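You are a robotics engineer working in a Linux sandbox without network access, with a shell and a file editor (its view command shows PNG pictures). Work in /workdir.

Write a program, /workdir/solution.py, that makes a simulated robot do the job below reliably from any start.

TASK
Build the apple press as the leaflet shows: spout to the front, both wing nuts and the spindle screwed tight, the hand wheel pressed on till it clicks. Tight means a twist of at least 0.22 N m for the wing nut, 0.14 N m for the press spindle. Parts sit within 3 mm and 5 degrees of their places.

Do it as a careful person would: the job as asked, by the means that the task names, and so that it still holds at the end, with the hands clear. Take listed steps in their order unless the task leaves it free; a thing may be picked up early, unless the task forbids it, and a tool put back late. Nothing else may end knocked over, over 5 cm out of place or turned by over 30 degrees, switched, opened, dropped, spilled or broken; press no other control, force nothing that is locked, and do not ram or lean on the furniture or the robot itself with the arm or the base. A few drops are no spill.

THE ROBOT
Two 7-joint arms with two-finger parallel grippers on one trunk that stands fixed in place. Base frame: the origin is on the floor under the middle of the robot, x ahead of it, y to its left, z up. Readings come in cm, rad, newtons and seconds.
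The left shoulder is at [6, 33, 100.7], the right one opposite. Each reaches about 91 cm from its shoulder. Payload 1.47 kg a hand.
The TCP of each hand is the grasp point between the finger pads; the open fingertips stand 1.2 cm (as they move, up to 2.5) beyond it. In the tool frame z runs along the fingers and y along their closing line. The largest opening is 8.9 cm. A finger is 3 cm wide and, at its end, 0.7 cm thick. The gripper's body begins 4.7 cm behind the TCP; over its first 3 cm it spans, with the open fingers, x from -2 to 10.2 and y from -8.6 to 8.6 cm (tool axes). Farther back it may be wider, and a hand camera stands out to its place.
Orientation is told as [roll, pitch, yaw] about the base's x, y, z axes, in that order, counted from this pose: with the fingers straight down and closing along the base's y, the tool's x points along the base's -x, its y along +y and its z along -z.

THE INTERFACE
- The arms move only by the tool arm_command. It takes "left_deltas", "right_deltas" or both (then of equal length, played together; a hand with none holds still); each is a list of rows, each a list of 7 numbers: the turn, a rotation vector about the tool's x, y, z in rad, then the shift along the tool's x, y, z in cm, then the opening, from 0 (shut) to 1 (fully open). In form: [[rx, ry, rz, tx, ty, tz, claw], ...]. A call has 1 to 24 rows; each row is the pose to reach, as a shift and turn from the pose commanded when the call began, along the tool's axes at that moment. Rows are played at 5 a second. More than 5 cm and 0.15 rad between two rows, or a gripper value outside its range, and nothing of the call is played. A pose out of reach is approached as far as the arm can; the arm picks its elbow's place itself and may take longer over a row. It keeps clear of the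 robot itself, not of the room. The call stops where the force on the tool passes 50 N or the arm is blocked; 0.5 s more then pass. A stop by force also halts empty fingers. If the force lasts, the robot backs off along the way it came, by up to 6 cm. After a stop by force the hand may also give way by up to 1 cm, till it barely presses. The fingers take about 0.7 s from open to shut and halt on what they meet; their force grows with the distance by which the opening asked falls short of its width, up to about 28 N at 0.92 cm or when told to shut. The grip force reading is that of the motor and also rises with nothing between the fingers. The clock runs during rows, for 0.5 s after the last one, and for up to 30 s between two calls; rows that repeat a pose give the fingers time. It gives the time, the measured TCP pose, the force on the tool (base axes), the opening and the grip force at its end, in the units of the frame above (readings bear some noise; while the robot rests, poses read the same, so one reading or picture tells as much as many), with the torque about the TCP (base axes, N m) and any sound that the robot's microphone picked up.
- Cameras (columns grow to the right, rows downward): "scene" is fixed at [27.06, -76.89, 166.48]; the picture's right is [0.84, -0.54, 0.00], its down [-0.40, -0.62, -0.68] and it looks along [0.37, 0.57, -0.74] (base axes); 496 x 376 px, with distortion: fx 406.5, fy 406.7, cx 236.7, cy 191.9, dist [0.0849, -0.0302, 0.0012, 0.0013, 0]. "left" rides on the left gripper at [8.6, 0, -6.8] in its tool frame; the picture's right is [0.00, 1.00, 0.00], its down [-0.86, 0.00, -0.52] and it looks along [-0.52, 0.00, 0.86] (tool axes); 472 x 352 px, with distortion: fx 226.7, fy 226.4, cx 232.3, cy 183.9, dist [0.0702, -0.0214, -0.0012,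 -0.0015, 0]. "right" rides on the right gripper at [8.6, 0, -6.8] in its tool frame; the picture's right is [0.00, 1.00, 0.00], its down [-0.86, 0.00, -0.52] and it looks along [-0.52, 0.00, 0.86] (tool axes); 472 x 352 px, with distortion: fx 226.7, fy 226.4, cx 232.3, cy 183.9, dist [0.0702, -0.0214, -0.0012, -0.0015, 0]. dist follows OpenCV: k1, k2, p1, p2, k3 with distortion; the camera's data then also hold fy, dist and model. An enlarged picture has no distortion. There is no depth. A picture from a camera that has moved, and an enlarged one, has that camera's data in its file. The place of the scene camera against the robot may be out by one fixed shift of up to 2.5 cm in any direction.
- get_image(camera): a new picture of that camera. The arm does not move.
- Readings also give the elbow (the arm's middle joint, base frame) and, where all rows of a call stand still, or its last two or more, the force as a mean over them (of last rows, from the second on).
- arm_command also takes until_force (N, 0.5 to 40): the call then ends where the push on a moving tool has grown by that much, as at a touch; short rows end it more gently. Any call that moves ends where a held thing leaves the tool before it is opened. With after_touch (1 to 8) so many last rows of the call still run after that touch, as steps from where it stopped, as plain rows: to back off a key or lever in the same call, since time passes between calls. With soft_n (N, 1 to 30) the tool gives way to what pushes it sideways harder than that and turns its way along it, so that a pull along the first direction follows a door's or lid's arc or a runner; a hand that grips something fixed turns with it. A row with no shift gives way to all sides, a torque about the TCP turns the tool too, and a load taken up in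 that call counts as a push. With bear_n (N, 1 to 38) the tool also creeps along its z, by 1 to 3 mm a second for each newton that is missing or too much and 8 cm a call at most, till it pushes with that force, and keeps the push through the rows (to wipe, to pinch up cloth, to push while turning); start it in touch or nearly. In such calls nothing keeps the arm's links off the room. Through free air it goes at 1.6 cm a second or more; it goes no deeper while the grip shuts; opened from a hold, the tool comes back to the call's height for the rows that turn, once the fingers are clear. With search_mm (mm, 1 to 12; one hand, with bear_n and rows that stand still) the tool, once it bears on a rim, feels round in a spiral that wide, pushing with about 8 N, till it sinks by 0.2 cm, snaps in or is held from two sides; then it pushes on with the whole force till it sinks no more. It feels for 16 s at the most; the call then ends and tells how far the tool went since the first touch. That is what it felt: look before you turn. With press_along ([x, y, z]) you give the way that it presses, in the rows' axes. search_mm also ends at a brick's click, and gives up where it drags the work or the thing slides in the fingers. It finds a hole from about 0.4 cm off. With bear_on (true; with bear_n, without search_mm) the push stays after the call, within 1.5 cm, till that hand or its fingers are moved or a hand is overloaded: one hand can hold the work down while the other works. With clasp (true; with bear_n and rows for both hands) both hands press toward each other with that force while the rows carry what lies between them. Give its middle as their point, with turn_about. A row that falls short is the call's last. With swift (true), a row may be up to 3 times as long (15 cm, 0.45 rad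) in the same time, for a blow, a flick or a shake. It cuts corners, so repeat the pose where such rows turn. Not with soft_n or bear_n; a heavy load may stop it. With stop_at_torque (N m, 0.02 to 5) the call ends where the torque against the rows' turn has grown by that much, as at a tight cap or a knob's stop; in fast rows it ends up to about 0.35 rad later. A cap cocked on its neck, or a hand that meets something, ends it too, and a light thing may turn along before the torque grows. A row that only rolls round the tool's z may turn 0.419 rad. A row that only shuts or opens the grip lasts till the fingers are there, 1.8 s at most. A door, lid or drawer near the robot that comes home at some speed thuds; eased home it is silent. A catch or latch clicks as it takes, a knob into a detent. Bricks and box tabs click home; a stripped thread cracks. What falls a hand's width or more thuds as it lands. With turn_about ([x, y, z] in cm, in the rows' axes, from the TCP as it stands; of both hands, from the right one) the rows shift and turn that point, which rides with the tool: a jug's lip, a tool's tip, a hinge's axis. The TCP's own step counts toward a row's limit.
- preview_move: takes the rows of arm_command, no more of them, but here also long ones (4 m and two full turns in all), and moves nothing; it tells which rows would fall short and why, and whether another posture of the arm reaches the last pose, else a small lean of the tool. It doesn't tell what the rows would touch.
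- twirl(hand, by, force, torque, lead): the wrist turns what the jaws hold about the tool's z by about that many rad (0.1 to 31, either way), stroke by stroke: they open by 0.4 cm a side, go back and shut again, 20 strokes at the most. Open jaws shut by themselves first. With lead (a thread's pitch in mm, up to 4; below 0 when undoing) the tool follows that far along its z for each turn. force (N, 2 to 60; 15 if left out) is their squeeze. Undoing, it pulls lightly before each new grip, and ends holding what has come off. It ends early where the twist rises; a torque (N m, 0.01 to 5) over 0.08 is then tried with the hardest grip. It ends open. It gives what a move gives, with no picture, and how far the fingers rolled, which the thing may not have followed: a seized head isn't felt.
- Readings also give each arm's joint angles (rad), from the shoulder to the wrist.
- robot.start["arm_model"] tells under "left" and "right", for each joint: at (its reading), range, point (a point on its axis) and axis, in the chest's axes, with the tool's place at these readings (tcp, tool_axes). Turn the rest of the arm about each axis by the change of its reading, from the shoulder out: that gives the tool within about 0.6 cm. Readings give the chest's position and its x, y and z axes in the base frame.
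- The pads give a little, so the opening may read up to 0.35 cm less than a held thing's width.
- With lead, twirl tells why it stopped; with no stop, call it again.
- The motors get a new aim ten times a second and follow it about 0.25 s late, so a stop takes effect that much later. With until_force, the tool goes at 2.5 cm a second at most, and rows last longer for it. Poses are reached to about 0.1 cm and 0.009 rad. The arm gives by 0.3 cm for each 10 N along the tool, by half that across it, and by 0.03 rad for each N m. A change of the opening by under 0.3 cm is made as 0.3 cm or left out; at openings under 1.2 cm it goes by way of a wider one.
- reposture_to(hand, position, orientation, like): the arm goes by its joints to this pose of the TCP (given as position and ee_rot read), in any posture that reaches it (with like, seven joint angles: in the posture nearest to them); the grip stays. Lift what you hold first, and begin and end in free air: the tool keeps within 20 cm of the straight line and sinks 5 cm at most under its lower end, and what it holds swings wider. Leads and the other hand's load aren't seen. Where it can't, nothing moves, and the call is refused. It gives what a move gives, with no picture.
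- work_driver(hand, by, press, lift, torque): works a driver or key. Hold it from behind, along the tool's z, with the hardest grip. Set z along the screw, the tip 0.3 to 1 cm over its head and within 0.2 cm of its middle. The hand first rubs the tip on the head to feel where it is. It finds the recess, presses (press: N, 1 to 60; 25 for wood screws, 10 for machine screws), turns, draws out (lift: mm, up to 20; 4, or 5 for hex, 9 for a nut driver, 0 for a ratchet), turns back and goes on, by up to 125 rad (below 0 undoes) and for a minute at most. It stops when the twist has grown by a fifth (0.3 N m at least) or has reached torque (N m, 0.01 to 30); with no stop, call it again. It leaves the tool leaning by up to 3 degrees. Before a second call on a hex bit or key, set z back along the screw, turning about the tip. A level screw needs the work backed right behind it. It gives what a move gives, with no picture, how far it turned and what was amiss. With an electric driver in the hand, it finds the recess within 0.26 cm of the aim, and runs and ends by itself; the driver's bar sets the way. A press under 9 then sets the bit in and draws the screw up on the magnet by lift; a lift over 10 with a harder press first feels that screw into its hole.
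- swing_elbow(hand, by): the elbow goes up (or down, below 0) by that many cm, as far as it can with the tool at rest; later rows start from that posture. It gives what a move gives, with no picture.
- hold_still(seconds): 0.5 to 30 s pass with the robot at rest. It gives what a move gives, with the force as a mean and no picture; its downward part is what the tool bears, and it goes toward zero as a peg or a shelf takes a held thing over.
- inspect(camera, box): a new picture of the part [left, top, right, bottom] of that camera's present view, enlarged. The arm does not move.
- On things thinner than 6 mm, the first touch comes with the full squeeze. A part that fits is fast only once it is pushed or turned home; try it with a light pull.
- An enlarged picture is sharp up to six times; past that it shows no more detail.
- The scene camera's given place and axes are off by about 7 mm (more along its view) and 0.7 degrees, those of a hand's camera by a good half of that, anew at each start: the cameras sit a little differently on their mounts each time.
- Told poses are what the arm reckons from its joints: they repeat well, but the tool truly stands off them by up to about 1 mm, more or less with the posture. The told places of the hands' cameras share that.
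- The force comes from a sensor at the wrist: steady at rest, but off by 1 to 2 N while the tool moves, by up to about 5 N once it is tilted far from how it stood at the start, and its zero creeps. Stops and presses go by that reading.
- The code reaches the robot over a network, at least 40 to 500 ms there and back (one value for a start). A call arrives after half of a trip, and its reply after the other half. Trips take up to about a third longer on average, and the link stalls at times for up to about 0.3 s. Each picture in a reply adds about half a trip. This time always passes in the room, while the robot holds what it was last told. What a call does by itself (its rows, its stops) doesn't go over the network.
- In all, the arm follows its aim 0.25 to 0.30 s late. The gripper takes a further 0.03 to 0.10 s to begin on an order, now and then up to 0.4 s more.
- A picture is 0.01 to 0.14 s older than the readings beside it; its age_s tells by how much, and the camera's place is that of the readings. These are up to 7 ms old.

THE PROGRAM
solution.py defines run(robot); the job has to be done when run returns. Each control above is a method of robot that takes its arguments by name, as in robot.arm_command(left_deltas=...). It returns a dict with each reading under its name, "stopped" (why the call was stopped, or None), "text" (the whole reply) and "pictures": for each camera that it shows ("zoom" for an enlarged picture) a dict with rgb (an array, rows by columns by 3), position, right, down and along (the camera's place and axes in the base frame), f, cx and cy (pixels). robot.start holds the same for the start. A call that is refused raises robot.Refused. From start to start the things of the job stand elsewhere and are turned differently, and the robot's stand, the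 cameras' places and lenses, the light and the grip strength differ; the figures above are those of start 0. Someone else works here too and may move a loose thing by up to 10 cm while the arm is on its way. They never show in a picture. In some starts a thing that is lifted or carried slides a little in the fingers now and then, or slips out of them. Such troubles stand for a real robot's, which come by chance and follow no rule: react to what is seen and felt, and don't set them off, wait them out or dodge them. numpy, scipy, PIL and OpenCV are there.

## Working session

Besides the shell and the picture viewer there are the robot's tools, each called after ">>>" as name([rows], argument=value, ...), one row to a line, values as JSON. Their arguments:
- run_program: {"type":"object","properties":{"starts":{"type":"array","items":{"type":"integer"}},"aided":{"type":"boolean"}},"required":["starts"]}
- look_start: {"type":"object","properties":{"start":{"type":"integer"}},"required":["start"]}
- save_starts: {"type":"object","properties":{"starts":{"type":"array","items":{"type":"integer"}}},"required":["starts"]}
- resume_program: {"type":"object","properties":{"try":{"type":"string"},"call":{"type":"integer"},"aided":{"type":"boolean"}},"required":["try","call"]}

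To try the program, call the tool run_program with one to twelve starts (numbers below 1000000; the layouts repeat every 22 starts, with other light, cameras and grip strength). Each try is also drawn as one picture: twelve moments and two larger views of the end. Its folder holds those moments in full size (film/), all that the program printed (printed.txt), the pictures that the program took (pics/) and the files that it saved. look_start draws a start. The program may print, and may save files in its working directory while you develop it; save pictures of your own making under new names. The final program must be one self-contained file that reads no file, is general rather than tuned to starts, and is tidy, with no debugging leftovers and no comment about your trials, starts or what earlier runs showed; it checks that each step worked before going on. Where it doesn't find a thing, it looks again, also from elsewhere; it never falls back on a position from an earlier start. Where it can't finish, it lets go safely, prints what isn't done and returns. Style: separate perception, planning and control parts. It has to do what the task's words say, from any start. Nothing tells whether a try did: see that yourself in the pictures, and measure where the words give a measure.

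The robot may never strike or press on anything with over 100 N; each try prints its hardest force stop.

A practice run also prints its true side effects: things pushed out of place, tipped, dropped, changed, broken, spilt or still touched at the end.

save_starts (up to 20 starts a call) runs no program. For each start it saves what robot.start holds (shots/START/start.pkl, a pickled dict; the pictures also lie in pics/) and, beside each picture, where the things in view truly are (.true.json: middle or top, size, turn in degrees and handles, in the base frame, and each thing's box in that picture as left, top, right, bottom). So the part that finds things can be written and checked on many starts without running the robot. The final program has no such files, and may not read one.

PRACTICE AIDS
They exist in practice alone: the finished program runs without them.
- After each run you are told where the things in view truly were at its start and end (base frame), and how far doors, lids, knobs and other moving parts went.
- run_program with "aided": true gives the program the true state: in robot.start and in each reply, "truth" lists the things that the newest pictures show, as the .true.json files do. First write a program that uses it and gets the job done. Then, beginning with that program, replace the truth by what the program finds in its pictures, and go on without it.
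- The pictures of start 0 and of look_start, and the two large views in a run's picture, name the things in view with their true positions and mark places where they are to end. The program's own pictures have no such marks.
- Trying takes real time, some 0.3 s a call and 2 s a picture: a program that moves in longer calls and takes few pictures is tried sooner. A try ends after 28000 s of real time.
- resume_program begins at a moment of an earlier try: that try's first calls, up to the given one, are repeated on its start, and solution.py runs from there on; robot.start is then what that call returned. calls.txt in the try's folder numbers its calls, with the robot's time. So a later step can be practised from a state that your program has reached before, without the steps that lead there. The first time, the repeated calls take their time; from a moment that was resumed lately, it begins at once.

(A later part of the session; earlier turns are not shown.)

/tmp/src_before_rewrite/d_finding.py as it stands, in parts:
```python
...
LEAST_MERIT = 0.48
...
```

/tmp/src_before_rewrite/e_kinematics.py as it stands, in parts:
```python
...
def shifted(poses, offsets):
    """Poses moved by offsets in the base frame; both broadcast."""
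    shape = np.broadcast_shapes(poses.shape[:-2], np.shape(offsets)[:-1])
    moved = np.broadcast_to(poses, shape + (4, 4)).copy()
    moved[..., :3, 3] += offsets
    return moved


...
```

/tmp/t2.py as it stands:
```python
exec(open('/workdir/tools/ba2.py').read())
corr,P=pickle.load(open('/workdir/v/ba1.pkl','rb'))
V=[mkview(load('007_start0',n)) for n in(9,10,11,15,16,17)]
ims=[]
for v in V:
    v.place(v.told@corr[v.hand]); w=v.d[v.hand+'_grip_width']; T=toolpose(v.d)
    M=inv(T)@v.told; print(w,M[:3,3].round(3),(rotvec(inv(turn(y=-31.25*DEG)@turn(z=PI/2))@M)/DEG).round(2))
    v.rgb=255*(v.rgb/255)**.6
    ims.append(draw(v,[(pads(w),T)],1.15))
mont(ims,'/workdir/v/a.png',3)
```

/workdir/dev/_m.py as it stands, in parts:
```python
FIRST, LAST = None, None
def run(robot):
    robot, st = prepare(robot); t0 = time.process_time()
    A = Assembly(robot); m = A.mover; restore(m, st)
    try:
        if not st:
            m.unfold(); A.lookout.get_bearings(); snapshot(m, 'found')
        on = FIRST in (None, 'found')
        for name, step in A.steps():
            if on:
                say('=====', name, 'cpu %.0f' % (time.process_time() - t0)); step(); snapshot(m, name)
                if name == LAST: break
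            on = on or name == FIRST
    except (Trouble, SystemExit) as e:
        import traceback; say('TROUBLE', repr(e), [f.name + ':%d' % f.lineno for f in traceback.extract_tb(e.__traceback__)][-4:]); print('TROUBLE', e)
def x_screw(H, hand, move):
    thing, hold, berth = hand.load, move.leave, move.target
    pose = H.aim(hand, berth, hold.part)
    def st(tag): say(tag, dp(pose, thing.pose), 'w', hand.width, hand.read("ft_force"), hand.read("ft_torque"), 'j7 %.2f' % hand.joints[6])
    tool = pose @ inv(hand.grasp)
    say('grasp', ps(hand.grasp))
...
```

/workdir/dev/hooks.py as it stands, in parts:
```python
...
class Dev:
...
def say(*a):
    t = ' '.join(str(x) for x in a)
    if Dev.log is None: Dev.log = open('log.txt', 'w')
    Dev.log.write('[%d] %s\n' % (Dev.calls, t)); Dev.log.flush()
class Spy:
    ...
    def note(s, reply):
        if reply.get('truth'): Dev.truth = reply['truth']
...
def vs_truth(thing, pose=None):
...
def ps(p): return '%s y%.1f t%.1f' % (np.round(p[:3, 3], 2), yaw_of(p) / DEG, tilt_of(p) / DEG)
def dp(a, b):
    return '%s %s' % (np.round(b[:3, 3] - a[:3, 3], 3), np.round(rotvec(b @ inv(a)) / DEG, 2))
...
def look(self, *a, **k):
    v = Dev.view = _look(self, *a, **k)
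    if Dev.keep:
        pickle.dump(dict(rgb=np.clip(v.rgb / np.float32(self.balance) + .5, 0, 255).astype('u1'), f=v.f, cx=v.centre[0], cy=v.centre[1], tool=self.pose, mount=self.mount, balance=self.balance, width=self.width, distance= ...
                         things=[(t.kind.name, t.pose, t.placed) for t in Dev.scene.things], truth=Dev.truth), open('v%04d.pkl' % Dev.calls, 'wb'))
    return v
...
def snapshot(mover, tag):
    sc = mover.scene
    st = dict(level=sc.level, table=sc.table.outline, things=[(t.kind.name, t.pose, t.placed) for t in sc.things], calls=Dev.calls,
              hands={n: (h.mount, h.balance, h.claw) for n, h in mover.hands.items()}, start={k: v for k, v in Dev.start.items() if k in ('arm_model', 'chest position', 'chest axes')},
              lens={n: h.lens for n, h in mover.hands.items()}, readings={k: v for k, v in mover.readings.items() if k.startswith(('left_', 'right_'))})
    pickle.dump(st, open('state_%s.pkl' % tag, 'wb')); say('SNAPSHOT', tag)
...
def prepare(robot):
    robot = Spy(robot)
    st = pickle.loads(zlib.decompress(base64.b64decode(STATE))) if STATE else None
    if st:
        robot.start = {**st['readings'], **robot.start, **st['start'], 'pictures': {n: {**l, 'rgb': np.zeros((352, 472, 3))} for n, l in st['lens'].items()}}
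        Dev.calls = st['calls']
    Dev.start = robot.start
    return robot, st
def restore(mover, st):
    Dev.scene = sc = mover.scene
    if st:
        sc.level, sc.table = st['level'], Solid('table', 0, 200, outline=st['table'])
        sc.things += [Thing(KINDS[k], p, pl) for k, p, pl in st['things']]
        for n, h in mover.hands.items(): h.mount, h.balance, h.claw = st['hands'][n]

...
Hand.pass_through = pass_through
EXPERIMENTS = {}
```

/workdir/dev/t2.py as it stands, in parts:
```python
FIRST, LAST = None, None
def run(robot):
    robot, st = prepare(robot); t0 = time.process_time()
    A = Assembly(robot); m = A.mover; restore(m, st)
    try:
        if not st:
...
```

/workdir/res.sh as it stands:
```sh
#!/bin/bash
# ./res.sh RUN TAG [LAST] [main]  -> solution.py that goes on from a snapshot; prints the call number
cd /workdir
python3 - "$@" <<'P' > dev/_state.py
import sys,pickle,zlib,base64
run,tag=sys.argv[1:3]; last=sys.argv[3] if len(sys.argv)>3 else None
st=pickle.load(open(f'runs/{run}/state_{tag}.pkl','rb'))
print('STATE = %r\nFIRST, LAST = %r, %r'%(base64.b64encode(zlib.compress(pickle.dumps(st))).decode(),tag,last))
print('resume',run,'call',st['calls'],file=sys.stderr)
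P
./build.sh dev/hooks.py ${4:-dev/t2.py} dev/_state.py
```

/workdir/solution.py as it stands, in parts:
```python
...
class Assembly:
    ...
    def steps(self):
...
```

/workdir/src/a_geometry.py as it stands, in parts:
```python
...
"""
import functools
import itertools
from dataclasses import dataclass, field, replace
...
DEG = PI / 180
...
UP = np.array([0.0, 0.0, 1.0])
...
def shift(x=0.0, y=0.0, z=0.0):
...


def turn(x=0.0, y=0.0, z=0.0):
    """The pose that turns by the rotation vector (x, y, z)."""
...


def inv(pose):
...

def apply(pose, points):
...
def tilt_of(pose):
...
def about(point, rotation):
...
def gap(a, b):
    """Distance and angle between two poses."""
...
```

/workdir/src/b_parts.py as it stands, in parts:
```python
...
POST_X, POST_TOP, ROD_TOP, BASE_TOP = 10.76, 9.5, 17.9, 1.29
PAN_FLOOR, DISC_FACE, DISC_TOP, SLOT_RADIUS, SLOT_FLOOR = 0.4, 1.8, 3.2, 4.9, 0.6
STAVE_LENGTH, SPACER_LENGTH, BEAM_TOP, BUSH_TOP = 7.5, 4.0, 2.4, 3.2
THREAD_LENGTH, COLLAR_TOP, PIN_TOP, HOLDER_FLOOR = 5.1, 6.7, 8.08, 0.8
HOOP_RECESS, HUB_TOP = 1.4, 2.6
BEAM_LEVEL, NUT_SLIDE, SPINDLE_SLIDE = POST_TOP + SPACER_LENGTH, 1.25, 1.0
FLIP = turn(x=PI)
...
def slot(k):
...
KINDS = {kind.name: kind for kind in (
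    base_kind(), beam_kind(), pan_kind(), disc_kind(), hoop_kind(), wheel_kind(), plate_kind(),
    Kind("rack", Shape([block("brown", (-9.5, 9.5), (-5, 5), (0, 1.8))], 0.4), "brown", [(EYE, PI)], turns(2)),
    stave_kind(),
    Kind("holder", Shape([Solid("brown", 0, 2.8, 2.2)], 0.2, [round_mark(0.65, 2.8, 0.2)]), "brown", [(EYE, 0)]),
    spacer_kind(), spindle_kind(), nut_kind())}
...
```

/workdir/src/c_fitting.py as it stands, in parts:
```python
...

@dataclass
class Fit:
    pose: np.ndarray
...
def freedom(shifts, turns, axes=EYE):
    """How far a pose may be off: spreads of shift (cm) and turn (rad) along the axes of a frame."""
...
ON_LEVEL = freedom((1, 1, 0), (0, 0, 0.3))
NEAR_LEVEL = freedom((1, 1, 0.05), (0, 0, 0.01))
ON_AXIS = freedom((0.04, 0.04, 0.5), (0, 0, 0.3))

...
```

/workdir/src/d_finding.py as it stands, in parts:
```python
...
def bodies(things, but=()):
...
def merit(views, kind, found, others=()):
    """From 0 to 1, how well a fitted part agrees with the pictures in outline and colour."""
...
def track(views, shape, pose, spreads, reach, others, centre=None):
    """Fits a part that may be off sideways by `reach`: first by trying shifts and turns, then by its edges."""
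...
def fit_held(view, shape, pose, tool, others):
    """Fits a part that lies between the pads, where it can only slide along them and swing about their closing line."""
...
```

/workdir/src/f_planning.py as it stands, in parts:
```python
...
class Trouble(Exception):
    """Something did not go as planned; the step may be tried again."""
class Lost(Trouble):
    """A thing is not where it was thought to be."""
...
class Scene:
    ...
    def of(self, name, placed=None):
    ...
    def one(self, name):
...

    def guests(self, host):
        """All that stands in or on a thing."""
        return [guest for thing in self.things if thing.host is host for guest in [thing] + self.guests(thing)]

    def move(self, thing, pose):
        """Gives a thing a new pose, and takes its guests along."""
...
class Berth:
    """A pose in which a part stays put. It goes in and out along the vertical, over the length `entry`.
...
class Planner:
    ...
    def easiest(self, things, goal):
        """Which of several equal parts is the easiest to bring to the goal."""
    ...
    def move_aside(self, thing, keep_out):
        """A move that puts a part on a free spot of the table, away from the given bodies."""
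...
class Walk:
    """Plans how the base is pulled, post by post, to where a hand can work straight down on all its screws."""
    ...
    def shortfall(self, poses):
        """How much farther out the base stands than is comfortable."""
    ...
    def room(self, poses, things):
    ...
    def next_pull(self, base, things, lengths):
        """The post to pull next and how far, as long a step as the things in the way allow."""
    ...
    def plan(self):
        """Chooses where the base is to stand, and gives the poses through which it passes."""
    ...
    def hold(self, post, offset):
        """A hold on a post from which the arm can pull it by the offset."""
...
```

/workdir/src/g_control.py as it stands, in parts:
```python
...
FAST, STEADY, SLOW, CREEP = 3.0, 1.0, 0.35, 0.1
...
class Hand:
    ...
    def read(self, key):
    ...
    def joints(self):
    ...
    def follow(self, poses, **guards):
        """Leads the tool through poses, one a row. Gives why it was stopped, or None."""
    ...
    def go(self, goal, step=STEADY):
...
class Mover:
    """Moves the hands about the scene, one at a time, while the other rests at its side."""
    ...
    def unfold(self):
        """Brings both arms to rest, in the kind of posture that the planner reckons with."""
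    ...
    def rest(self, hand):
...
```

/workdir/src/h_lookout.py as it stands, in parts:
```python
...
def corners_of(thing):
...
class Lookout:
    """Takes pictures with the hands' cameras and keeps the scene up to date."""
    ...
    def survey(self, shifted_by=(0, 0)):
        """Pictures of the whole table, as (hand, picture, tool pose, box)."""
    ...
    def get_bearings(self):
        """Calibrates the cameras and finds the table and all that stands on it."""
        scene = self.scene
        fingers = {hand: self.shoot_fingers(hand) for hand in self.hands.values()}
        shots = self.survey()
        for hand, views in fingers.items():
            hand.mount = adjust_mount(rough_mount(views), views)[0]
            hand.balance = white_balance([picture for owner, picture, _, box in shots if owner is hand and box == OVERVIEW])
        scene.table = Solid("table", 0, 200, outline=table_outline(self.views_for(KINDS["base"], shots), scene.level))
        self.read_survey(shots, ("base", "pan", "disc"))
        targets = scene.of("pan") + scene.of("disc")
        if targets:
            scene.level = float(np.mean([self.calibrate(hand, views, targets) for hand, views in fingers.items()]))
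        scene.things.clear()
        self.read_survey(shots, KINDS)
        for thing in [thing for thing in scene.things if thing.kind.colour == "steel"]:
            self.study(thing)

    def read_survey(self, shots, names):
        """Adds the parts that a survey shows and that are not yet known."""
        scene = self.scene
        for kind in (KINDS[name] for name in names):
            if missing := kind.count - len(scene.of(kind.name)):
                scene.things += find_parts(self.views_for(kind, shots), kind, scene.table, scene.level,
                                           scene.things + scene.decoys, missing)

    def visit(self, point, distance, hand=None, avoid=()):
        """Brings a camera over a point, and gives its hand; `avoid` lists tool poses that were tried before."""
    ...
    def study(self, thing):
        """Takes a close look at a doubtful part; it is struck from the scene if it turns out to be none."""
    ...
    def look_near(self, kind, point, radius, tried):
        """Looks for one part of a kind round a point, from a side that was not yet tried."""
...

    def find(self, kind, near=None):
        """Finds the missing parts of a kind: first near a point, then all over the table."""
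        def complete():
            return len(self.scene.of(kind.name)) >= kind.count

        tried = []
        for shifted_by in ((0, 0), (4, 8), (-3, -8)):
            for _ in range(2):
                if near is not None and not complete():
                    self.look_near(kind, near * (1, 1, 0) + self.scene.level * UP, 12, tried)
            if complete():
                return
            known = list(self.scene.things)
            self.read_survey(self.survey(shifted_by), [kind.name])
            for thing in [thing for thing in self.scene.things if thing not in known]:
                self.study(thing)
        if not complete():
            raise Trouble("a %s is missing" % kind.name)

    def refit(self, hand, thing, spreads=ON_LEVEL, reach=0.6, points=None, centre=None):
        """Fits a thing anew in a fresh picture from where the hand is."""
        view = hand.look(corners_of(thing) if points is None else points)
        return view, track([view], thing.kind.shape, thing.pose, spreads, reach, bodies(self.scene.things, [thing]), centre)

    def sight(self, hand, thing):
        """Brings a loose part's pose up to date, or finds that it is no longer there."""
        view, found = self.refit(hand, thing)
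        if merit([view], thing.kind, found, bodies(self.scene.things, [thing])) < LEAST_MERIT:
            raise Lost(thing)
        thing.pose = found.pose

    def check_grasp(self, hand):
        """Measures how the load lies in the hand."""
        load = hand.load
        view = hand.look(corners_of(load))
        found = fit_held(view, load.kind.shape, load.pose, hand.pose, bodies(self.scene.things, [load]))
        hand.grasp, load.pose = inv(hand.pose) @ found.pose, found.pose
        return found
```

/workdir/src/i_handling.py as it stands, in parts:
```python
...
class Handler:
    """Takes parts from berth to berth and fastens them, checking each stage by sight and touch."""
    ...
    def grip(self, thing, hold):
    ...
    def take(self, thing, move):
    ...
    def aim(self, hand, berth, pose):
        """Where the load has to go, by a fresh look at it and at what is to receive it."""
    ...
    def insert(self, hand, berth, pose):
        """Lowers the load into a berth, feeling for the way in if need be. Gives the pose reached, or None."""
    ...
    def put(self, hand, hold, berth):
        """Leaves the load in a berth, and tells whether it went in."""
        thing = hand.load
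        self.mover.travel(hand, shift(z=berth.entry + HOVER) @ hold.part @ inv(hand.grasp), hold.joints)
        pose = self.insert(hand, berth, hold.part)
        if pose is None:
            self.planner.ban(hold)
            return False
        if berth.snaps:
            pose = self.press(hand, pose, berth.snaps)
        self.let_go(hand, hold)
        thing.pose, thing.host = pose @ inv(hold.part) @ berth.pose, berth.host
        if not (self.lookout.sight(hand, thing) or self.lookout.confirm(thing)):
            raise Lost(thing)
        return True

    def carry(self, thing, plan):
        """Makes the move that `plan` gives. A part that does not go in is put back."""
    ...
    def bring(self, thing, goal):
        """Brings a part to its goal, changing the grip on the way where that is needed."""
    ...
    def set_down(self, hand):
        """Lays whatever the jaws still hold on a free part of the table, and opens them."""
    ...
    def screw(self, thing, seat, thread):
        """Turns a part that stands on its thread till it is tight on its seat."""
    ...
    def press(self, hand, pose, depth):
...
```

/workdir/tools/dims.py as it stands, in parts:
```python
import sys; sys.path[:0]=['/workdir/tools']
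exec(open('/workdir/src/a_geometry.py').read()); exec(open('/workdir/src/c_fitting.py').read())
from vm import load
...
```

```bash
cd /workdir; python3 - <<'E'
def sub(f,a,b,n=1):
    s=open(f).read(); assert s.count(a)>=1,(f,a); s=s.replace(a,b) if n==0 else s.replace(a,b,n); open(f,'w').write(s)
s=open('src/h_lookout.py').read()
i=s.index('    def find(self, kind, near=None):')
s=s[:i]+'''    def find(self, kind, near=None):
        """Finds the missing parts of a kind: first near a point, then all over the table."""
        scene, tried = self.scene, []
        for shifted_by in ((0, 0), (4, 8), (-3, -8)):
            for _ in range(2):
                if near is not None and scene.lacks(kind):
                    self.look_near(kind, near * (1, 1, 0) + scene.level * UP, 12, tried)
            if not scene.lacks(kind):
                return
            known = list(scene.things)
            self.read_survey(self.survey(shifted_by), [kind.name])
            for thing in [thing for thing in scene.things if thing not in known]:
                self.study(thing)
        if scene.lacks(kind):
            raise Trouble("a %s is missing" % kind.name)

    def refit(self, hand, thing, spreads, reach):
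        """Fits a thing anew in a fresh picture from where the hand is."""
        view = hand.look(corners_of(thing))
        return view, track([view], thing.kind.shape, thing.pose, spreads, reach, bodies(self.scene.things, [thing]))

    def sight(self, hand, thing, spreads=ON_LEVEL, reach=0.6):
        """Brings a thing's pose up to date, and tells whether it is still there."""
        view, found = self.refit(hand, thing, spreads, reach)
        if merit([view], thing.kind, found, bodies(self.scene.things, [thing])) < LEAST_MERIT:
            return False
        self.scene.move(thing, found.pose)
        return True

    def confirm(self, thing, spreads=ON_LEVEL):
        """Tells whether a thing is where it is thought to be, by a look from one good viewpoint or two."""
        tried = []
        for _ in range(2):
            hand = self.visit(thing.middle, 24 + thing.kind.shape.extent, avoid=tried)
            tried.append(hand.pose)
            if self.sight(hand, thing, spreads, 1.0):
                return True
        return False

    def relocate(self, thing):
        """Looks for a thing that has gone, and takes what stood in it along to where it is now."""
        scene, company = self.scene, [thing] + self.scene.guests(thing)
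        known = scene.things[:] = [other for other in scene.things if other not in company]
        self.find(thing.kind, thing.middle)
        if len(company) > 1 or thing.kind.name == "base":
            found = next(other for other in scene.of(thing.kind.name) if other not in known)
            scene.things[:] = known + company
            scene.move(thing, min((found.pose @ twin for twin in thing.kind.twins), key=lambda pose: gap(pose, thing.pose)[1]))

    def recover(self, thing):
        """Finds out what has become of a thing that was not where it was expected."""
        root = thing
        while root.host:
            root = root.host
        for suspect in dict.fromkeys([root, thing]):
            if not self.confirm(suspect):
                self.relocate(suspect)

    def check_host(self, hand, host):
        """Measures, past the load, where the thing stands that is to receive it."""
        _, found = self.refit(hand, host, NEAR_LEVEL, 0.6)
        if found.support < 0.35:
            raise Lost(host)
        self.scene.move(host, found.pose)

    def check_grasp(self, hand):
        """Measures how the load lies in the hand."""
        load = hand.load
        view = hand.look(corners_of(load))
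        found = fit_held(view, load.kind.shape, load.pose, hand.pose, bodies(self.scene.things, [load]))
        if found.support < 0.3:
            raise Lost(load, "has shifted in the hand")
        hand.grasp, load.pose = inv(hand.pose) @ found.pose, found.pose
        return found
'''
open('src/h_lookout.py','w').write(s)
sub('src/h_lookout.py','''            if missing := kind.count - len(scene.of(kind.name)):''','''            if missing := scene.lacks(kind):''')
sub('src/h_lookout.py','''            self.study(thing)

    def read_survey''','''            self.study(thing)
        for kind in KINDS.values():
            holders = scene.of("holder") if kind.name == "spindle" else []
            with contextlib.suppress(Trouble):
                self.find(kind, holders[0].middle if holders else None)

    def read_survey''')
sub('src/a_geometry.py','import functools\n','import contextlib\nimport functools\n')
sub('src/f_planning.py','''    def guests(self, host):''','''    def lacks(self, kind):
        return kind.count - len(self.of(kind.name))

    def guests(self, host):''')
sub('src/c_fitting.py','ON_AXIS =','AS_LEFT = freedom((1, 1, 0), (0, 0, 0.03))\nON_AXIS =')
sub('src/i_handling.py','''        if not (self.lookout.sight(hand, thing) or self.lookout.confirm(thing)):''','''        if not (self.lookout.sight(hand, thing, AS_LEFT) or self.lookout.confirm(thing, AS_LEFT)):''')
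sub('src/i_handling.py','''        if berth.snaps:
            pose = self.press(hand, pose, berth.snaps)
''','')
sub('src/i_handling.py','''@dataclass
class Thread:''','''@dataclass(frozen=True)
class Thread:''')
E
cat > src/j_assembly.py <<'E'


# ======================================================================================
# Control: the steps of the leaflet
# ======================================================================================

ATTEMPTS = 10


@dataclass(eq=False)
class Step:
    """A part goes to `place` in the frame of its host, over the length `entry`.

    A part that is fastened first rests higher by `travel`; it is then screwed down or, with no thread, pressed down.
    """
    title: str
    part: str
    host: str = None
    place: np.ndarray = None
    entry: float = 0.0
    travel: float = 0.0
    thread: Thread = None


def leaflet():
    sides = {"first": -POST_X, "second": POST_X}
    yield Step("base within reach", "base")
    yield Step("juice pan", "pan", "base", shift(z=BASE_TOP), 1.3)
    yield Step("basket disc", "disc", "pan", shift(z=PAN_FLOOR), 1.2)
    for number, k in enumerate((2, 6, 1, 3, 5, 7, 0, 4), 1):
        yield Step("stave %d" % number, "stave", "disc", slot(k), DISC_FACE - SLOT_FLOOR)
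    yield Step("basket hoop", "hoop", "disc", shift(z=SLOT_FLOOR + STAVE_LENGTH - HOOP_RECESS), HOOP_RECESS)
    yield Step("pressing plate", "plate", "base", shift(z=BASE_TOP + PAN_FLOOR + DISC_TOP), 5.2)
    for side, x in sides.items():
        yield Step(side + " spacer", "spacer", "base", shift(x, 0, POST_TOP), ROD_TOP - POST_TOP)
    yield Step("cross beam", "beam", "base", shift(z=BEAM_LEVEL), ROD_TOP - BEAM_LEVEL)
    for side, x in sides.items():
        seat = BEAM_LEVEL + BEAM_TOP
        yield Step(side + " wing nut", "nut", "base", shift(x, 0, seat), NUT_SLIDE, ROD_TOP - NUT_SLIDE - seat, Thread(1.25, 0.32))
    yield Step("spindle", "spindle", "beam", shift(z=BUSH_TOP - THREAD_LENGTH), SPINDLE_SLIDE,
               THREAD_LENGTH - SPINDLE_SLIDE, Thread(2.0, 0.21))
    yield Step("hand wheel", "wheel", "spindle", shift(z=COLLAR_TOP), 0.5, 0.9)


class Assembly:
    """Works through the leaflet, and tries a step again when something has gone wrong."""

    def __init__(self, robot):
        self.mover = Mover(robot)
        self.lookout = Lookout(self.mover)
        self.handler = Handler(self.mover, self.lookout)
        self.scene, self.planner = self.mover.scene, self.mover.planner
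        self.steps, self.fitted, self.finished = list(leaflet()), {}, {}

    def undone(self):
        return [step for step in self.steps if self.finished.get(step) not in self.scene.things]

    def place_base(self):
        scene, planner, base = self.scene, self.planner, self.scene.one("base")
        walk = Walk(planner)
        way = walk.plan()
        keep_out = [(base.kind.shape, pose) for pose in way[::3] + way[-1:]]
        for thing in [t for t in scene.things if t is not base and t.kind.sites and walk.room(way, [t]).min() < 1.0]:
            self.handler.carry(thing, lambda: planner.move_aside(thing, keep_out))
        for _ in range(20):
            pull = walk.shortfall(base.pose) > 0 and walk.next_pull(base.pose, scene.things, (7, 5, 3, 1.5))
            if not pull:
                break
            self.handler.pull(base, walk.hold(*pull), pull[1])
        return base

    def fit_part(self, step):
        """Brings a part to where it rests before it is fastened, and checks that it sits there."""
        scene, host, place = self.scene, self.scene.one(step.host), shift(z=step.travel) @ step.place
        goal = Berth(host.pose @ place, step.entry, host)
        loose = scene.of(step.part, False)
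        thing = self.planner.easiest([t for t in loose if t.host is host] or loose, goal)
        self.handler.bring(thing, goal)
        distance, angle = gap(thing.pose, host.pose @ place)
        if distance > 0.25 or angle > 3.5 * DEG:
            raise Trouble("the %s sits askew" % step.part)
        return thing

    def work_on(self, step):
        scene = self.scene
        if self.fitted.get(step) not in scene.things:
            if not scene.of(step.part, False):
                self.lookout.find(KINDS[step.part])
            self.fitted[step] = self.fit_part(step) if step.host else self.place_base()
            self.fitted[step].placed = True
        thing = self.fitted[step]
        if step.thread:
            self.handler.screw(thing, thing.host.pose @ step.place, step.thread)
        elif step.travel:
            self.handler.press(thing, thing.host.pose @ step.place)
        self.finished[step] = thing

    def free_hands(self):
        """Sets down what is still held, and gives those things."""
        loads = [(hand, hand.load) for hand in self.mover.hands.values() if hand.load]
        for hand, _ in loads:
            self.handler.set_down(hand)
        return [load for _, load in loads]

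    def attempt(self, step, lost):
        """One attempt at a step; `lost` lists the things that have to be looked for first."""
        try:
            for thing in self.free_hands():
                lost[:] = [other for other in lost if other is not thing] + [thing]
            while lost:
                self.lookout.recover(lost.pop())
            self.work_on(step)
            self.planner.banned.clear()
        except Trouble as trouble:
            print("%s: %s" % (step.title, trouble))
            lost += [trouble.thing] if isinstance(trouble, Lost) else []

    def build(self):
        self.mover.unfold()
        self.lookout.get_bearings()
        self.go_on()

    def go_on(self):
        attempts, lost = collections.Counter(), []
        while (steps := self.undone()) and attempts[steps[0]] < ATTEMPTS:
            attempts[steps[0]] += 1
            self.attempt(steps[0], lost)

    def withdraw(self):
        """Lets go of everything and takes the hands out of the way."""
        with contextlib.suppress(Trouble):
            self.free_hands()
        for hand in self.mover.hands.values():
            with contextlib.suppress(Trouble):
                self.mover.rest(hand)


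def run(robot):
    assembly = Assembly(robot)
    try:
        assembly.build()
    except Trouble as trouble:
        print(trouble)
    finally:
        assembly.withdraw()
    undone = assembly.undone()
    print("Not done: " + ", ".join(step.title for step in undone) if undone else "The press is built.")
E
sed -i 's/^import contextlib/import collections\nimport contextlib/' src/a_geometry.py
python3 - <<'E'
s=open('/workdir/dev/hooks.py').read()
s=s.replace("things=[(t.kind.name, t.pose, t.placed) for t in sc.things], calls","things=[(t.kind.name, t.pose, t.placed) for t in sc.things], hosts=[sc.things.index(t.host) if t.host in sc.things else None for t in sc.things], calls")
s=s.replace("""        for n, h in mover.hands.items(): h.mount""","""        for t, k in zip(sc.things, st.get('hosts', [])): t.host = None if k is None else sc.things[k]
        for n, h in mover.hands.items(): h.mount""")
s=s.replace("EXPERIMENTS = {}\n",'''def wrapped(cls, name, note):
    f = getattr(cls, name)
    def g(self, *a, **k):
        r = f(self, *a, **k); t = note(self, r, *a, **k)
        if t: say(name, t)
        return r
    setattr(cls, name, g)
def ft(h): return '%s %s' % (h.read("ft_force"), h.read("ft_torque"))
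wrapped(Handler, 'lower', lambda s, r, hand, pose, entry: '%s proud %.2f %s %s %s' % (hand.load.kind.name, r, dp(pose, hand.load.pose), ft(hand), vs_truth(hand.load)))
wrapped(Hand, 'seek', lambda s, r, *a: ps(s.load.pose) + ft(s))
wrapped(Lookout, 'sight', lambda s, r, hand, thing, *a, **k: None if r else 'NOT SEEN ' + thing.kind.name)
wrapped(Lookout, 'study', lambda s, r, thing: '%s %s %s' % (thing.kind.name, r, ps(s.scene.things[-1].pose if r else thing.pose)))
wrapped(Lookout, 'look_near', lambda s, r, kind, *a: '%s %s' % (kind.name, r))
wrapped(Planner, 'routable', lambda s, m, thing, plan: '%s c%.1f %s w%.1f t%.0f>%.0f %s -> %s %s' % (thing.kind.name, m.cost, m.take.hand, m.take.grip.site.width, 180 - tilt_of(m.take.tool) / DEG, 180 - tilt_of(m.leave.tool) / DEG, ps(m.take.part), ps(m.leave.part), m.target.host and m.target.host.kind.name))
wrapped(Assembly, 'fit_part', lambda s, t, step: 'misfit ' + dp(t.host.pose @ shift(z=step.travel) @ step.place, t.pose))
_work = Assembly.work_on
def work_on(self, step):
    say('=====', step.title, 'cpu %.0f' % time.process_time())
    try: _work(self, step)
    except Trouble as e:
        import traceback; say('TROUBLE', repr(e), [f.name + ':%d' % f.lineno for f in traceback.extract_tb(e.__traceback__)][-4:])
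        Dev.troubles += 1
        if Dev.troubles > MAX_TROUBLES: raise SystemExit
        raise
    snapshot(self.mover, step.title.replace(' ', '_'))
    if step.title.replace(' ', '_') == LAST: raise SystemExit
Assembly.work_on = work_on
Dev.troubles, MAX_TROUBLES, FIRST, LAST = 0, 6, None, None
''')
open('/workdir/dev/hooks.py','w').write(s)
open('/workdir/dev/t2.py','w').write('''def run(robot):
    robot, st = prepare(robot)
    A = Assembly(robot); m = A.mover; restore(m, st)
    try:
        if not st:
            m.unfold(); A.lookout.get_bearings(); snapshot(m, 'found')
            for t in A.scene.things: say('have', t.kind.name, ps(t.pose), vs_truth(t))
        taken = []
        for step in A.steps:
            placed = [t for t in A.scene.of(step.part, True) if t not in taken]
            if not placed: break
            goal = A.scene.one(step.host).pose @ step.place if step.host else placed[0].pose
            t = min(placed, key=lambda t: gap(t.pose, goal)[0]); taken.append(t)
            A.fitted[step] = A.finished[step] = t; t.host = A.scene.one(step.host) if step.host else None
        A.go_on(); A.withdraw()
    except (Trouble, SystemExit) as e:
        import traceback; say('END', repr(e), [f.name + ':%d' % f.lineno for f in traceback.extract_tb(e.__traceback__)][-4:])
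    print('undone', [s.title for s in A.undone()][:1], 'cpu %.0f' % time.process_time())
''')
E
cat > dev/e2.py <<'E'
_ins = Handler.insert
def x_insert(H, hand, berth, pose):
    thing = hand.load
    if not (berth.host and berth.host.kind.name in ('beam', 'spindle')): return _ins(H, hand, berth, pose)
    pose = H.aim(hand, berth, pose)
    top = shift(z=berth.entry) @ pose
    def st(tag): say(tag, dp(top, thing.pose), 'w', hand.width, ft(hand), 'j7 %.2f' % hand.joints[6])
    tool = top @ inv(hand.grasp)
    hand.go(shift(z=0.4) @ tool, SLOW)
    for k in range(3):
        z = hand.aim[2, 3] - tool[2, 3]
        hand.follow(shifted(tool, np.arange(z, -5.2, -CREEP)[:, None] * UP), until_force=5); st('touch')
    H.lookout.check_grasp(hand)
    berth.pose = shift(z=thing.pose[2, 3] - pose[2, 3]) @ berth.pose
    raise SystemExit
Handler.insert = x_insert
E
cat dev/t2.py dev/e2.py > dev/_m.py; python3 - <<'E'
import pickle,numpy as np,sys
sys.path.insert(0,'/workdir/tools')
from env import *
st=pickle.load(open('/workdir/runs/020_start4/state_nut1.pkl','rb'))
T=[]
for k,p,pl in st['things']:
    if k=='spindle':
        c=apply(p,(0,0,THREAD_LENGTH)); p=shift(0.33,0.1,0)@about(c,turn(*(-9*DEG*np.cross(UP,p[:3,2]))))@p; p=shift(z=st['level']+.55-p[2,3])@p
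    T.append((k,p,pl))
st['things']=T; pickle.dump(st,open('/workdir/runs/020_start4/state_nut2.pkl','wb'))
E
./res.sh 020_start4 nut2 spindle dev/_m.py
```

```text
2606 solution.pyresume 020_start4 call 585
```

>>> resume_program(try="020_start4", call=585, aided=true)

```text
start 4: the program ran to its end; ended at 1965 s after 21 calls; force stops 0; side effects: press spindle is still touched; picture: runs/022_start4/film.png
truly, at the start (base frame, cm): apple press base middle [72.5, -18.5, 82.9], turned 0.0 degrees; juice pan middle [82.3, 7.8, 75.2], turned -96.0 degrees; basket disc middle [79.3, -40.0, 75.6], turned -84.0 degrees; basket stave middle [57.0, 19.8, 78.3], turned -97.0 degrees; basket stave middle [56.5, 15.2, 78.3], turned -97.0 degrees; basket stave middle [55.9, 10.6, 78.3], turned -97.0 degrees; basket stave middle [55.4, 6.1, 78.3], turned -97.0 degrees; basket stave middle [63.4, 19.0, 78.3], turned -97.0 degrees; basket stave middle [62.8, 14.4, 78.3], turned -97.0 degrees; basket stave middle [62.3, 9.9, 78.3], turned -97.0 degrees; basket stave middle [61.7, 5.3, 78.3], turned -97.0 degrees; basket hoop middle [79.2, -60.4, 74.8], turned -108.0 degrees; pressing plate middle [73.3, 29.3, 77.1], turned 94.0 degrees; cross beam middle [52.8, -21.8, 75.6], turned -91.0 degrees; brass spacer middle [61.7, -39.5, 76.0], turned 14.0 degrees; brass spacer middle [65.0, -69.5, 76.0], turned -24.0 degrees
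truly, at the end (base frame, cm): apple press base middle [65.0, -18.6, 82.9], turned -53.0 degrees; juice pan middle [63.9, -19.5, 76.5], turned -52.0 degrees; basket disc middle [65.2, -18.6, 77.3], turned -52.0 degrees; basket stave middle [68.3, -22.4, 80.0], turned -142.0 degrees; basket stave middle [70.1, -19.1, 80.0], turned -97.0 degrees; basket stave middle [69.1, -15.5, 80.0], turned 128.0 degrees; basket stave middle [65.8, -13.7, 80.0], turned 173.0 degrees; basket stave middle [62.2, -14.7, 80.0], turned -141.0 degrees; basket stave middle [64.7, -23.4, 80.0], turned 173.0 degrees; basket hoop middle [65.3, -18.6, 83.2], turned 173.0 degrees; pressing plate middle [65.3, -18.7, 82.0], turned 56.0 degrees; cross beam middle [65.1, -18.7, 89.1], turned -53.0 degrees; brass spacer middle [58.6, -10.0, 85.5], turned 30.0 degrees; wing nut middle [71.5, -27.2, 91.1], turned -72.0 degrees; wing nut middle [58.5, -10.0, 91.1], turned -70.0 degrees; press spindle middle [65.1, -18.7, 90.4], turned 89.0 degrees
undone ['spindle'] cpu 13
```

```bash
cd /workdir; W=300 ./lg 022_start4; python3 tools/mont.py /tmp/m.jpg 4 0.75 runs/022_start4/o*
```

```text
[585] ===== spindle cpu 1
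[585] routable spindle c9.9 right w1.0 t21>60 [58.69 -56.08 74.57] y74.5 t81.0 -> [65.05 -18.67 89.74] y-82.8 t0.0 beam
[588] refit spindle sup 0.77 n147 [-0.035 0.012 0.] [0. 0. -0.7] 
[593] grasp spindle sup 0.82 n62 tool-frame [-0.016 0.027 -0.004] [-0. -0.03 -0.19] w 1.01 
[598] grasp spindle sup 0.85 n60 tool-frame [-0.02 0.006 -0.003] [0. -0.02 -0.04] w 1.01 
[599] refit beam sup 0.88 n64 [0.049 -0.014 -0.004] [-0. 0. 0.08] err [-0. 0.01 0.04] yaw 0.3 
[603] {'until_force': 5} -> stopped in row 7 (right hand): TOUCH
[603] touch [-0.057 0.008 -4.129] [-0.11 0.2 -0.18] w 1.01 [-1.2 -1.3 -0.9] [-0.02 -0.12 0.14] j7 2.01
[604] {'until_force': 5} -> stopped in row 6 (right hand): TOUCH
[604] touch [-0.057 0.008 -4.129] [-0.11 0.2 -0.18] w 1.01 [-1.1 -1.4 -0.5] [-0.02 -0.13 0.17] j7 2.01
[605] {'until_force': 5} -> stopped in row 6 (right hand): TOUCH
[605] touch [-0.057 0.008 -4.129] [-0.11 0.2 -0.18] w 1.01 [-0.9 -1.6 -0.7] [-0.05 -0.13 0.16] j7 2.01
[606] grasp spindle sup 0.87 n56 tool-frame [-0.011 0.006 0.] [-0. 0. -0.04] w 1.01 
[606] END SystemExit() ['bring:2232', 'carry:2224', 'put:2210', 'x_insert:2603']
```

View /tmp/m.jpg

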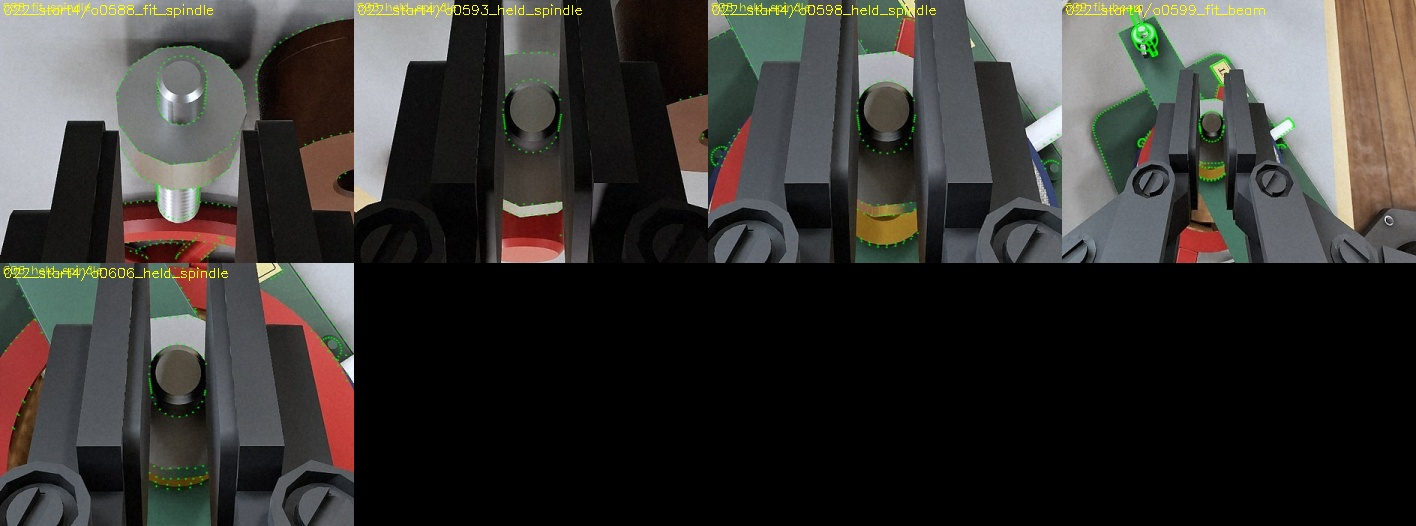

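```bash
cd /workdir; sed -i 's/SPINDLE_SLIDE = POST_TOP + SPACER_LENGTH, 1.25, 1.0/SPINDLE_SLIDE = POST_TOP + SPACER_LENGTH, 1.25, 4.1/' src/b_parts.py; sed -i 's/Thread(2.0, 0.21)/Thread(1.75, 0.21)/' src/j_assembly.py
sed -i "s/in ('beam', 'spindle')/in ('spindle',)/; s/    top = shift(z=berth.entry) @ pose/    top = shift(z=berth.entry) @ pose; say(ps(top), ps(berth.host.pose))/" dev/e2.py
python3 - <<'E'
s=open('/workdir/dev/e2.py').read()
s=s.replace('''    berth.pose = shift''','''    for f in (10, 15, 20, 25, 30, 35, 40):
        z = hand.aim[2, 3] - tool[2, 3]
        hand.follow(shifted(tool, np.arange(z, z - 2.1, -CREEP)[:, None] * UP), until_force=f); st('push %d' % f)
        H.lookout.check_grasp(hand)
        if hand.clicks: break
    berth.pose = shift''')
open('/workdir/dev/e2.py','w').write(s)
E
cat dev/t2.py dev/e2.py > dev/_m.py; ./res.sh 020_start4 nut2 none dev/_m.py
```

```text
2611 solution.pyresume 020_start4 call 585
```

>>> resume_program(try="020_start4", call=585, aided=true)

```text
start 4: the program ran to its end; ended at 2244 s after 68 calls; force stops 1, the hardest at 52 N; side effects: press wheel is still touched; picture: runs/023_start4/film.png
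truly, at the start (base frame, cm): apple press base middle [72.5, -18.5, 82.9], turned 0.0 degrees; juice pan middle [82.3, 7.8, 75.2], turned -96.0 degrees; basket disc middle [79.3, -40.0, 75.6], turned -84.0 degrees; basket stave middle [57.0, 19.8, 78.3], turned -97.0 degrees; basket stave middle [56.5, 15.2, 78.3], turned -97.0 degrees; basket stave middle [55.9, 10.6, 78.3], turned -97.0 degrees; basket stave middle [55.4, 6.1, 78.3], turned -97.0 degrees; basket stave middle [63.4, 19.0, 78.3], turned -97.0 degrees; basket stave middle [62.8, 14.4, 78.3], turned -97.0 degrees; basket stave middle [62.3, 9.9, 78.3], turned -97.0 degrees; basket stave middle [61.7, 5.3, 78.3], turned -97.0 degrees; basket hoop middle [79.2, -60.4, 74.8], turned -108.0 degrees; pressing plate middle [73.3, 29.3, 77.1], turned 94.0 degrees; cross beam middle [52.8, -21.8, 75.6], turned -91.0 degrees; brass spacer middle [61.7, -39.5, 76.0], turned 14.0 degrees; brass spacer middle [65.0, -69.5, 76.0], turned -24.0 degrees
truly, at the end (base frame, cm): apple press base middle [65.0, -18.6, 82.9], turned -53.0 degrees; juice pan middle [63.9, -19.5, 76.5], turned -52.0 degrees; basket disc middle [65.2, -18.6, 77.3], turned -52.0 degrees; basket stave middle [68.3, -22.4, 80.0], turned -142.0 degrees; basket stave middle [70.1, -19.1, 80.0], turned -97.0 degrees; basket stave middle [69.1, -15.5, 80.0], turned 128.0 degrees; basket stave middle [65.8, -13.7, 80.0], turned 173.0 degrees; basket stave middle [62.2, -14.7, 80.0], turned -141.0 degrees; basket hoop middle [65.3, -18.6, 83.2], turned 173.0 degrees; pressing plate middle [65.4, -18.7, 82.0], turned 56.0 degrees; cross beam middle [65.1, -18.7, 89.1], turned -53.0 degrees; brass spacer middle [71.6, -27.2, 85.5], turned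 20.0 degrees; brass spacer middle [58.6, -10.0, 85.5], turned 30.0 degrees; wing nut middle [71.5, -27.2, 91.1], turned -72.0 degrees; wing nut middle [58.5, -10.0, 91.1], turned -69.0 degrees; press spindle middle [65.1, -18.7, 89.4], turned 90.0 degrees
undone ['hand wheel'] cpu 39
```

```bash
cd /workdir; W=250 ./lg 023_start4 599 | grep -v TOUCH; python3 tools/mont.py /tmp/m.jpg 4 0.75 $(ls runs/023_start4/o* | tail -n +5 | head -16)
```

```text
[599] refit beam sup 0.86 n65 [0.061 0.028 -0.004] [-0. 0. 0.09] err [0.01 0.05 0.04] yaw 0.3 
[602] lower spindle proud -0.05 [-0.061 -0.012 -0.048] [-0.03 0.18 -0.26] [-1.3 -1.1 -1.1] [-0.05 -0.13 0.16] 
[605] refit spindle sup 0.86 n147 [-0.037 -0.012 0.] [-0. 0. 0.18] 
[605] fit_part misfit [-0.037 -0.012 -0.] [-0. 0. 0.18]
[609] refit spindle sup 0.91 n147 [0.004 -0.012 0.039] [-0. 0. 5.18] 
[612] twirl {'hand': 'right', 'by': 12.566370614359172, 'lead': 1.75, 'torque': 0.21} -> fingers rolled: 12.566 | strokes: 6
[613] refit spindle sup 0.86 n140 [0.005 -0.008 -0.018] [0. 0. 0.27] 
[615] twirl {'hand': 'right', 'by': 12.566370614359172, 'lead': 1.75, 'torque': 0.21} -> fingers rolled: 12.566 | strokes: 6
[616] refit spindle sup 0.87 n140 [0.003 -0.005 -0.052] [0. 0. -0.15] 
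[618] twirl {'hand': 'right', 'by': 12.566370614359172, 'lead': 1.75, 'torque': 0.21} -> fingers rolled: 12.217 | strokes: 7 | stopped: the twist at the wrist rose to the torque asked for
[619] refit spindle sup 0.88 n141 [0.002 -0.004 -0.098] [0. 0. -1.6] 
[621] SNAPSHOT spindle
[621] ===== hand wheel cpu 31
[621] routable wheel c0.0 right w2.6 t0>0 [56.96 -61.2 74.02] y122.7 t0.0 -> [65.09 -18.69 93.26] y159.5 t0.0 spindle
[624] refit wheel sup 0.73 n493 [-0.039 -0.039 0.] [-0. 0. -0.88] 
[629] grasp wheel sup 0.71 n354 tool-frame [-0.017 -0. -0.003] [0. -0.19 -0.26] w 2.61 
[633] grasp wheel sup 0.72 n355 tool-frame [0. 0. -0.003] [0.01 -0.12 0.09] w 2.61 
[634] refit spindle sup 0.73 n100 [-0.023 0.004 0.001] [0. 0. 0.] 
[634] [65.06 -18.68 93.76] y159.5 t0.0 [65.06 -18.68 85.66] y15.5 t0.0
[636] touch [0.061 0.022 -1.295] [-0.11 0.06 0.07] w 2.61 [0.8 -1.4 0.2] [0.23 0.15 0.02] j7 0.12
[637] touch [0.051 0.032 -1.295] [-0.11 0.06 0.07] w 2.61 [0.7 -1.6 0.4] [0.27 0.12 0.02] j7 0.12
[638] touch [0.051 0.032 -1.295] [-0.11 0.06 0.07] w 2.61 [0.6 -1.5 0.5] [0.25 0.1 0.02] j7 0.12
[639] grasp wheel sup 0.72 n356 tool-frame [-0.002 -0.001 -0.003] [0.01 -0.13 0.08] w 2.61 
[640] push 10 [0.063 0.043 -1.292] [-0.11 0.14 -0.01] w 2.61 [0.6 -1.6 0.1] [0.25 0.1 0.03] j7 0.12
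[641] grasp wheel sup 0.73 n356 tool-frame [-0.001 -0.001 -0.003] [0.01 -0.13 0.04] w 2.61 
[642] push 15 [0.061 0.043 -1.28] [-0.12 0.27 -0.04] w 2.61 [0.5 -1.7 0.2] [0.28 0.03 0.02] j7 0.12
[643] grasp wheel sup 0.72 n356 tool-frame [-0.001 -0.001 -0.003] [0.01 -0.13 -0.03] w 2.61 
[644] push 20 [0.062 0.047 -1.287] [-0.08 0.06 -0.01] w 2.61 [0.6 -1.7 0.6] [0.26 0.14 0.04] j7 0.12
[645] grasp wheel sup 0.73 n357 tool-frame [-0.001 -0. -0.002] [0.01 -0.14 0.07] w 2.61 
[646] push 25 [0.06 0.047 -1.284] [-0.09 0.2 -0.2] w 2.61 [-0.3 -2. 0.4] [0.3 0.03 0.03] j7 0.12
[647] grasp wheel sup 0.72 n357 tool-frame [0.001 0. -0.002] [0.01 -0.1 0.17] w 2.61 
[648] push 30 [0.017 -0.015 -1.413] [-0.13 0.52 -0.38] w 2.61 [-3.4 -2.9 0.3] [0.27 0.15 0.03] j7 0.12
[649] grasp wheel sup 0.73 n350 tool-frame [-0.004 0. -0.002] [0. -0.03 0.02] w 2.61 
[650] push 35 [0.038 -0.013 -1.41] [0.09 -0.17 -0.51] w 2.61 [-14.7 -6.1 26.7] [0.22 0.51 0.02] j7 0.13
[651] grasp wheel sup 0.70 n359 tool-frame [-0.001 0.002 -0.002] [-0. -0.08 0.01] w 2.61 
[652] {'until_force': 40} -> stops so far: 1, the hardest at 52 N | stopped in row 16 (right hand): the force on the tool passed its limit at 52 N (the readings are from after the stop); the commanded pose is now the measured one
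[652] push 40 [0.107 0.01 -1.458] [-0.17 -0.42 -0.64] w 2.61 [-3.9 -2.4 3.6] [0.18 0.21 0.03] j7 0.13
[653] grasp wheel sup 0.72 n353 tool-frame [-0.063 -0.009 -0.102] [0.07 -0.6 -0.39] w 2.61 
[653] END SystemExit() ['bring:2232', 'carry:2224', 'put:2210', 'x_insert:2608']
```

View /tmp/m.jpg

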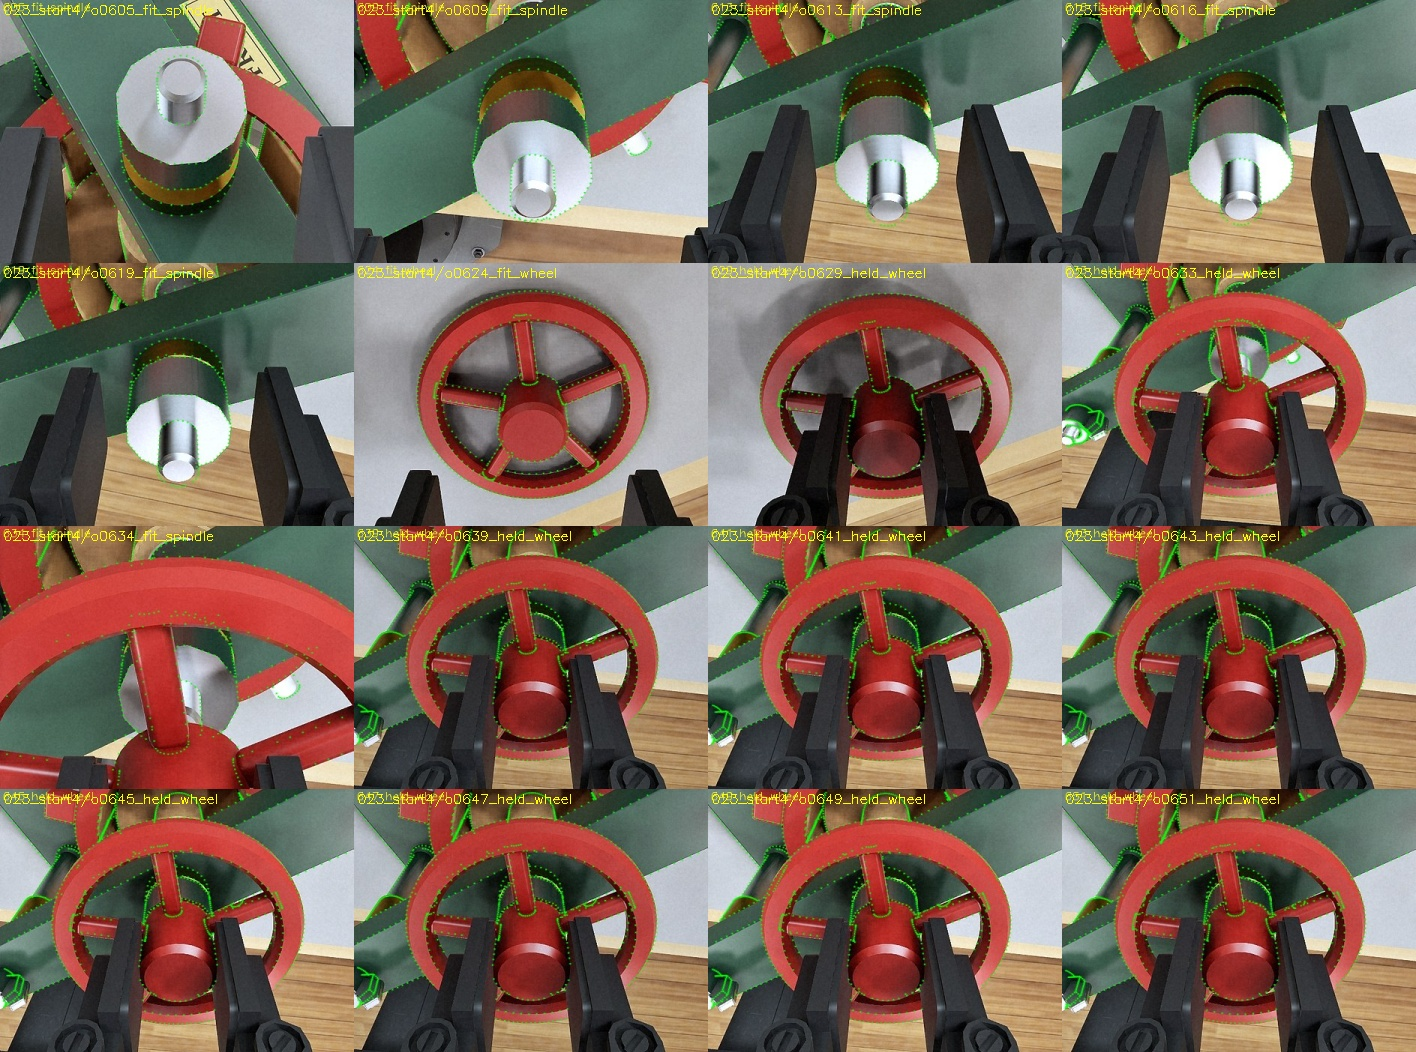

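```bash
cd /workdir; W=400 ./lg 023_start4 640 652 | grep -v "grasp\|push"; grep -il "click\|sound\|heard" runs/*/log.txt runs/*/printed.txt runs/*/calls.txt | head; grep -h -i "click\|sound\|heard\|thud" runs/*/log.txt runs/*/printed.txt | cut -c1-200 | head
```

```text
[640] {'until_force': 10} -> stopped in row 9 (right hand): TOUCH
[642] {'until_force': 15} -> stopped in row 13 (right hand): TOUCH
[644] {'until_force': 20} -> stopped in row 17 (right hand): TOUCH
[646] {'until_force': 25} -> stopped in row 19 (right hand): TOUCH
[648] {'until_force': 30} -> heard: snap | stopped in row 23 (right hand): TOUCH
[652] {'until_force': 40} -> stops so far: 1, the hardest at 52 N | stopped in row 16 (right hand): the force on the tool passed its limit at 52 N (the readings are from after the stop); the commanded pose is now the measured one
runs/023_start4/log.txt
[648] arm_command {'until_force': 30} -> heard: snap | stopped in row 23 (right hand): TOUCH
```

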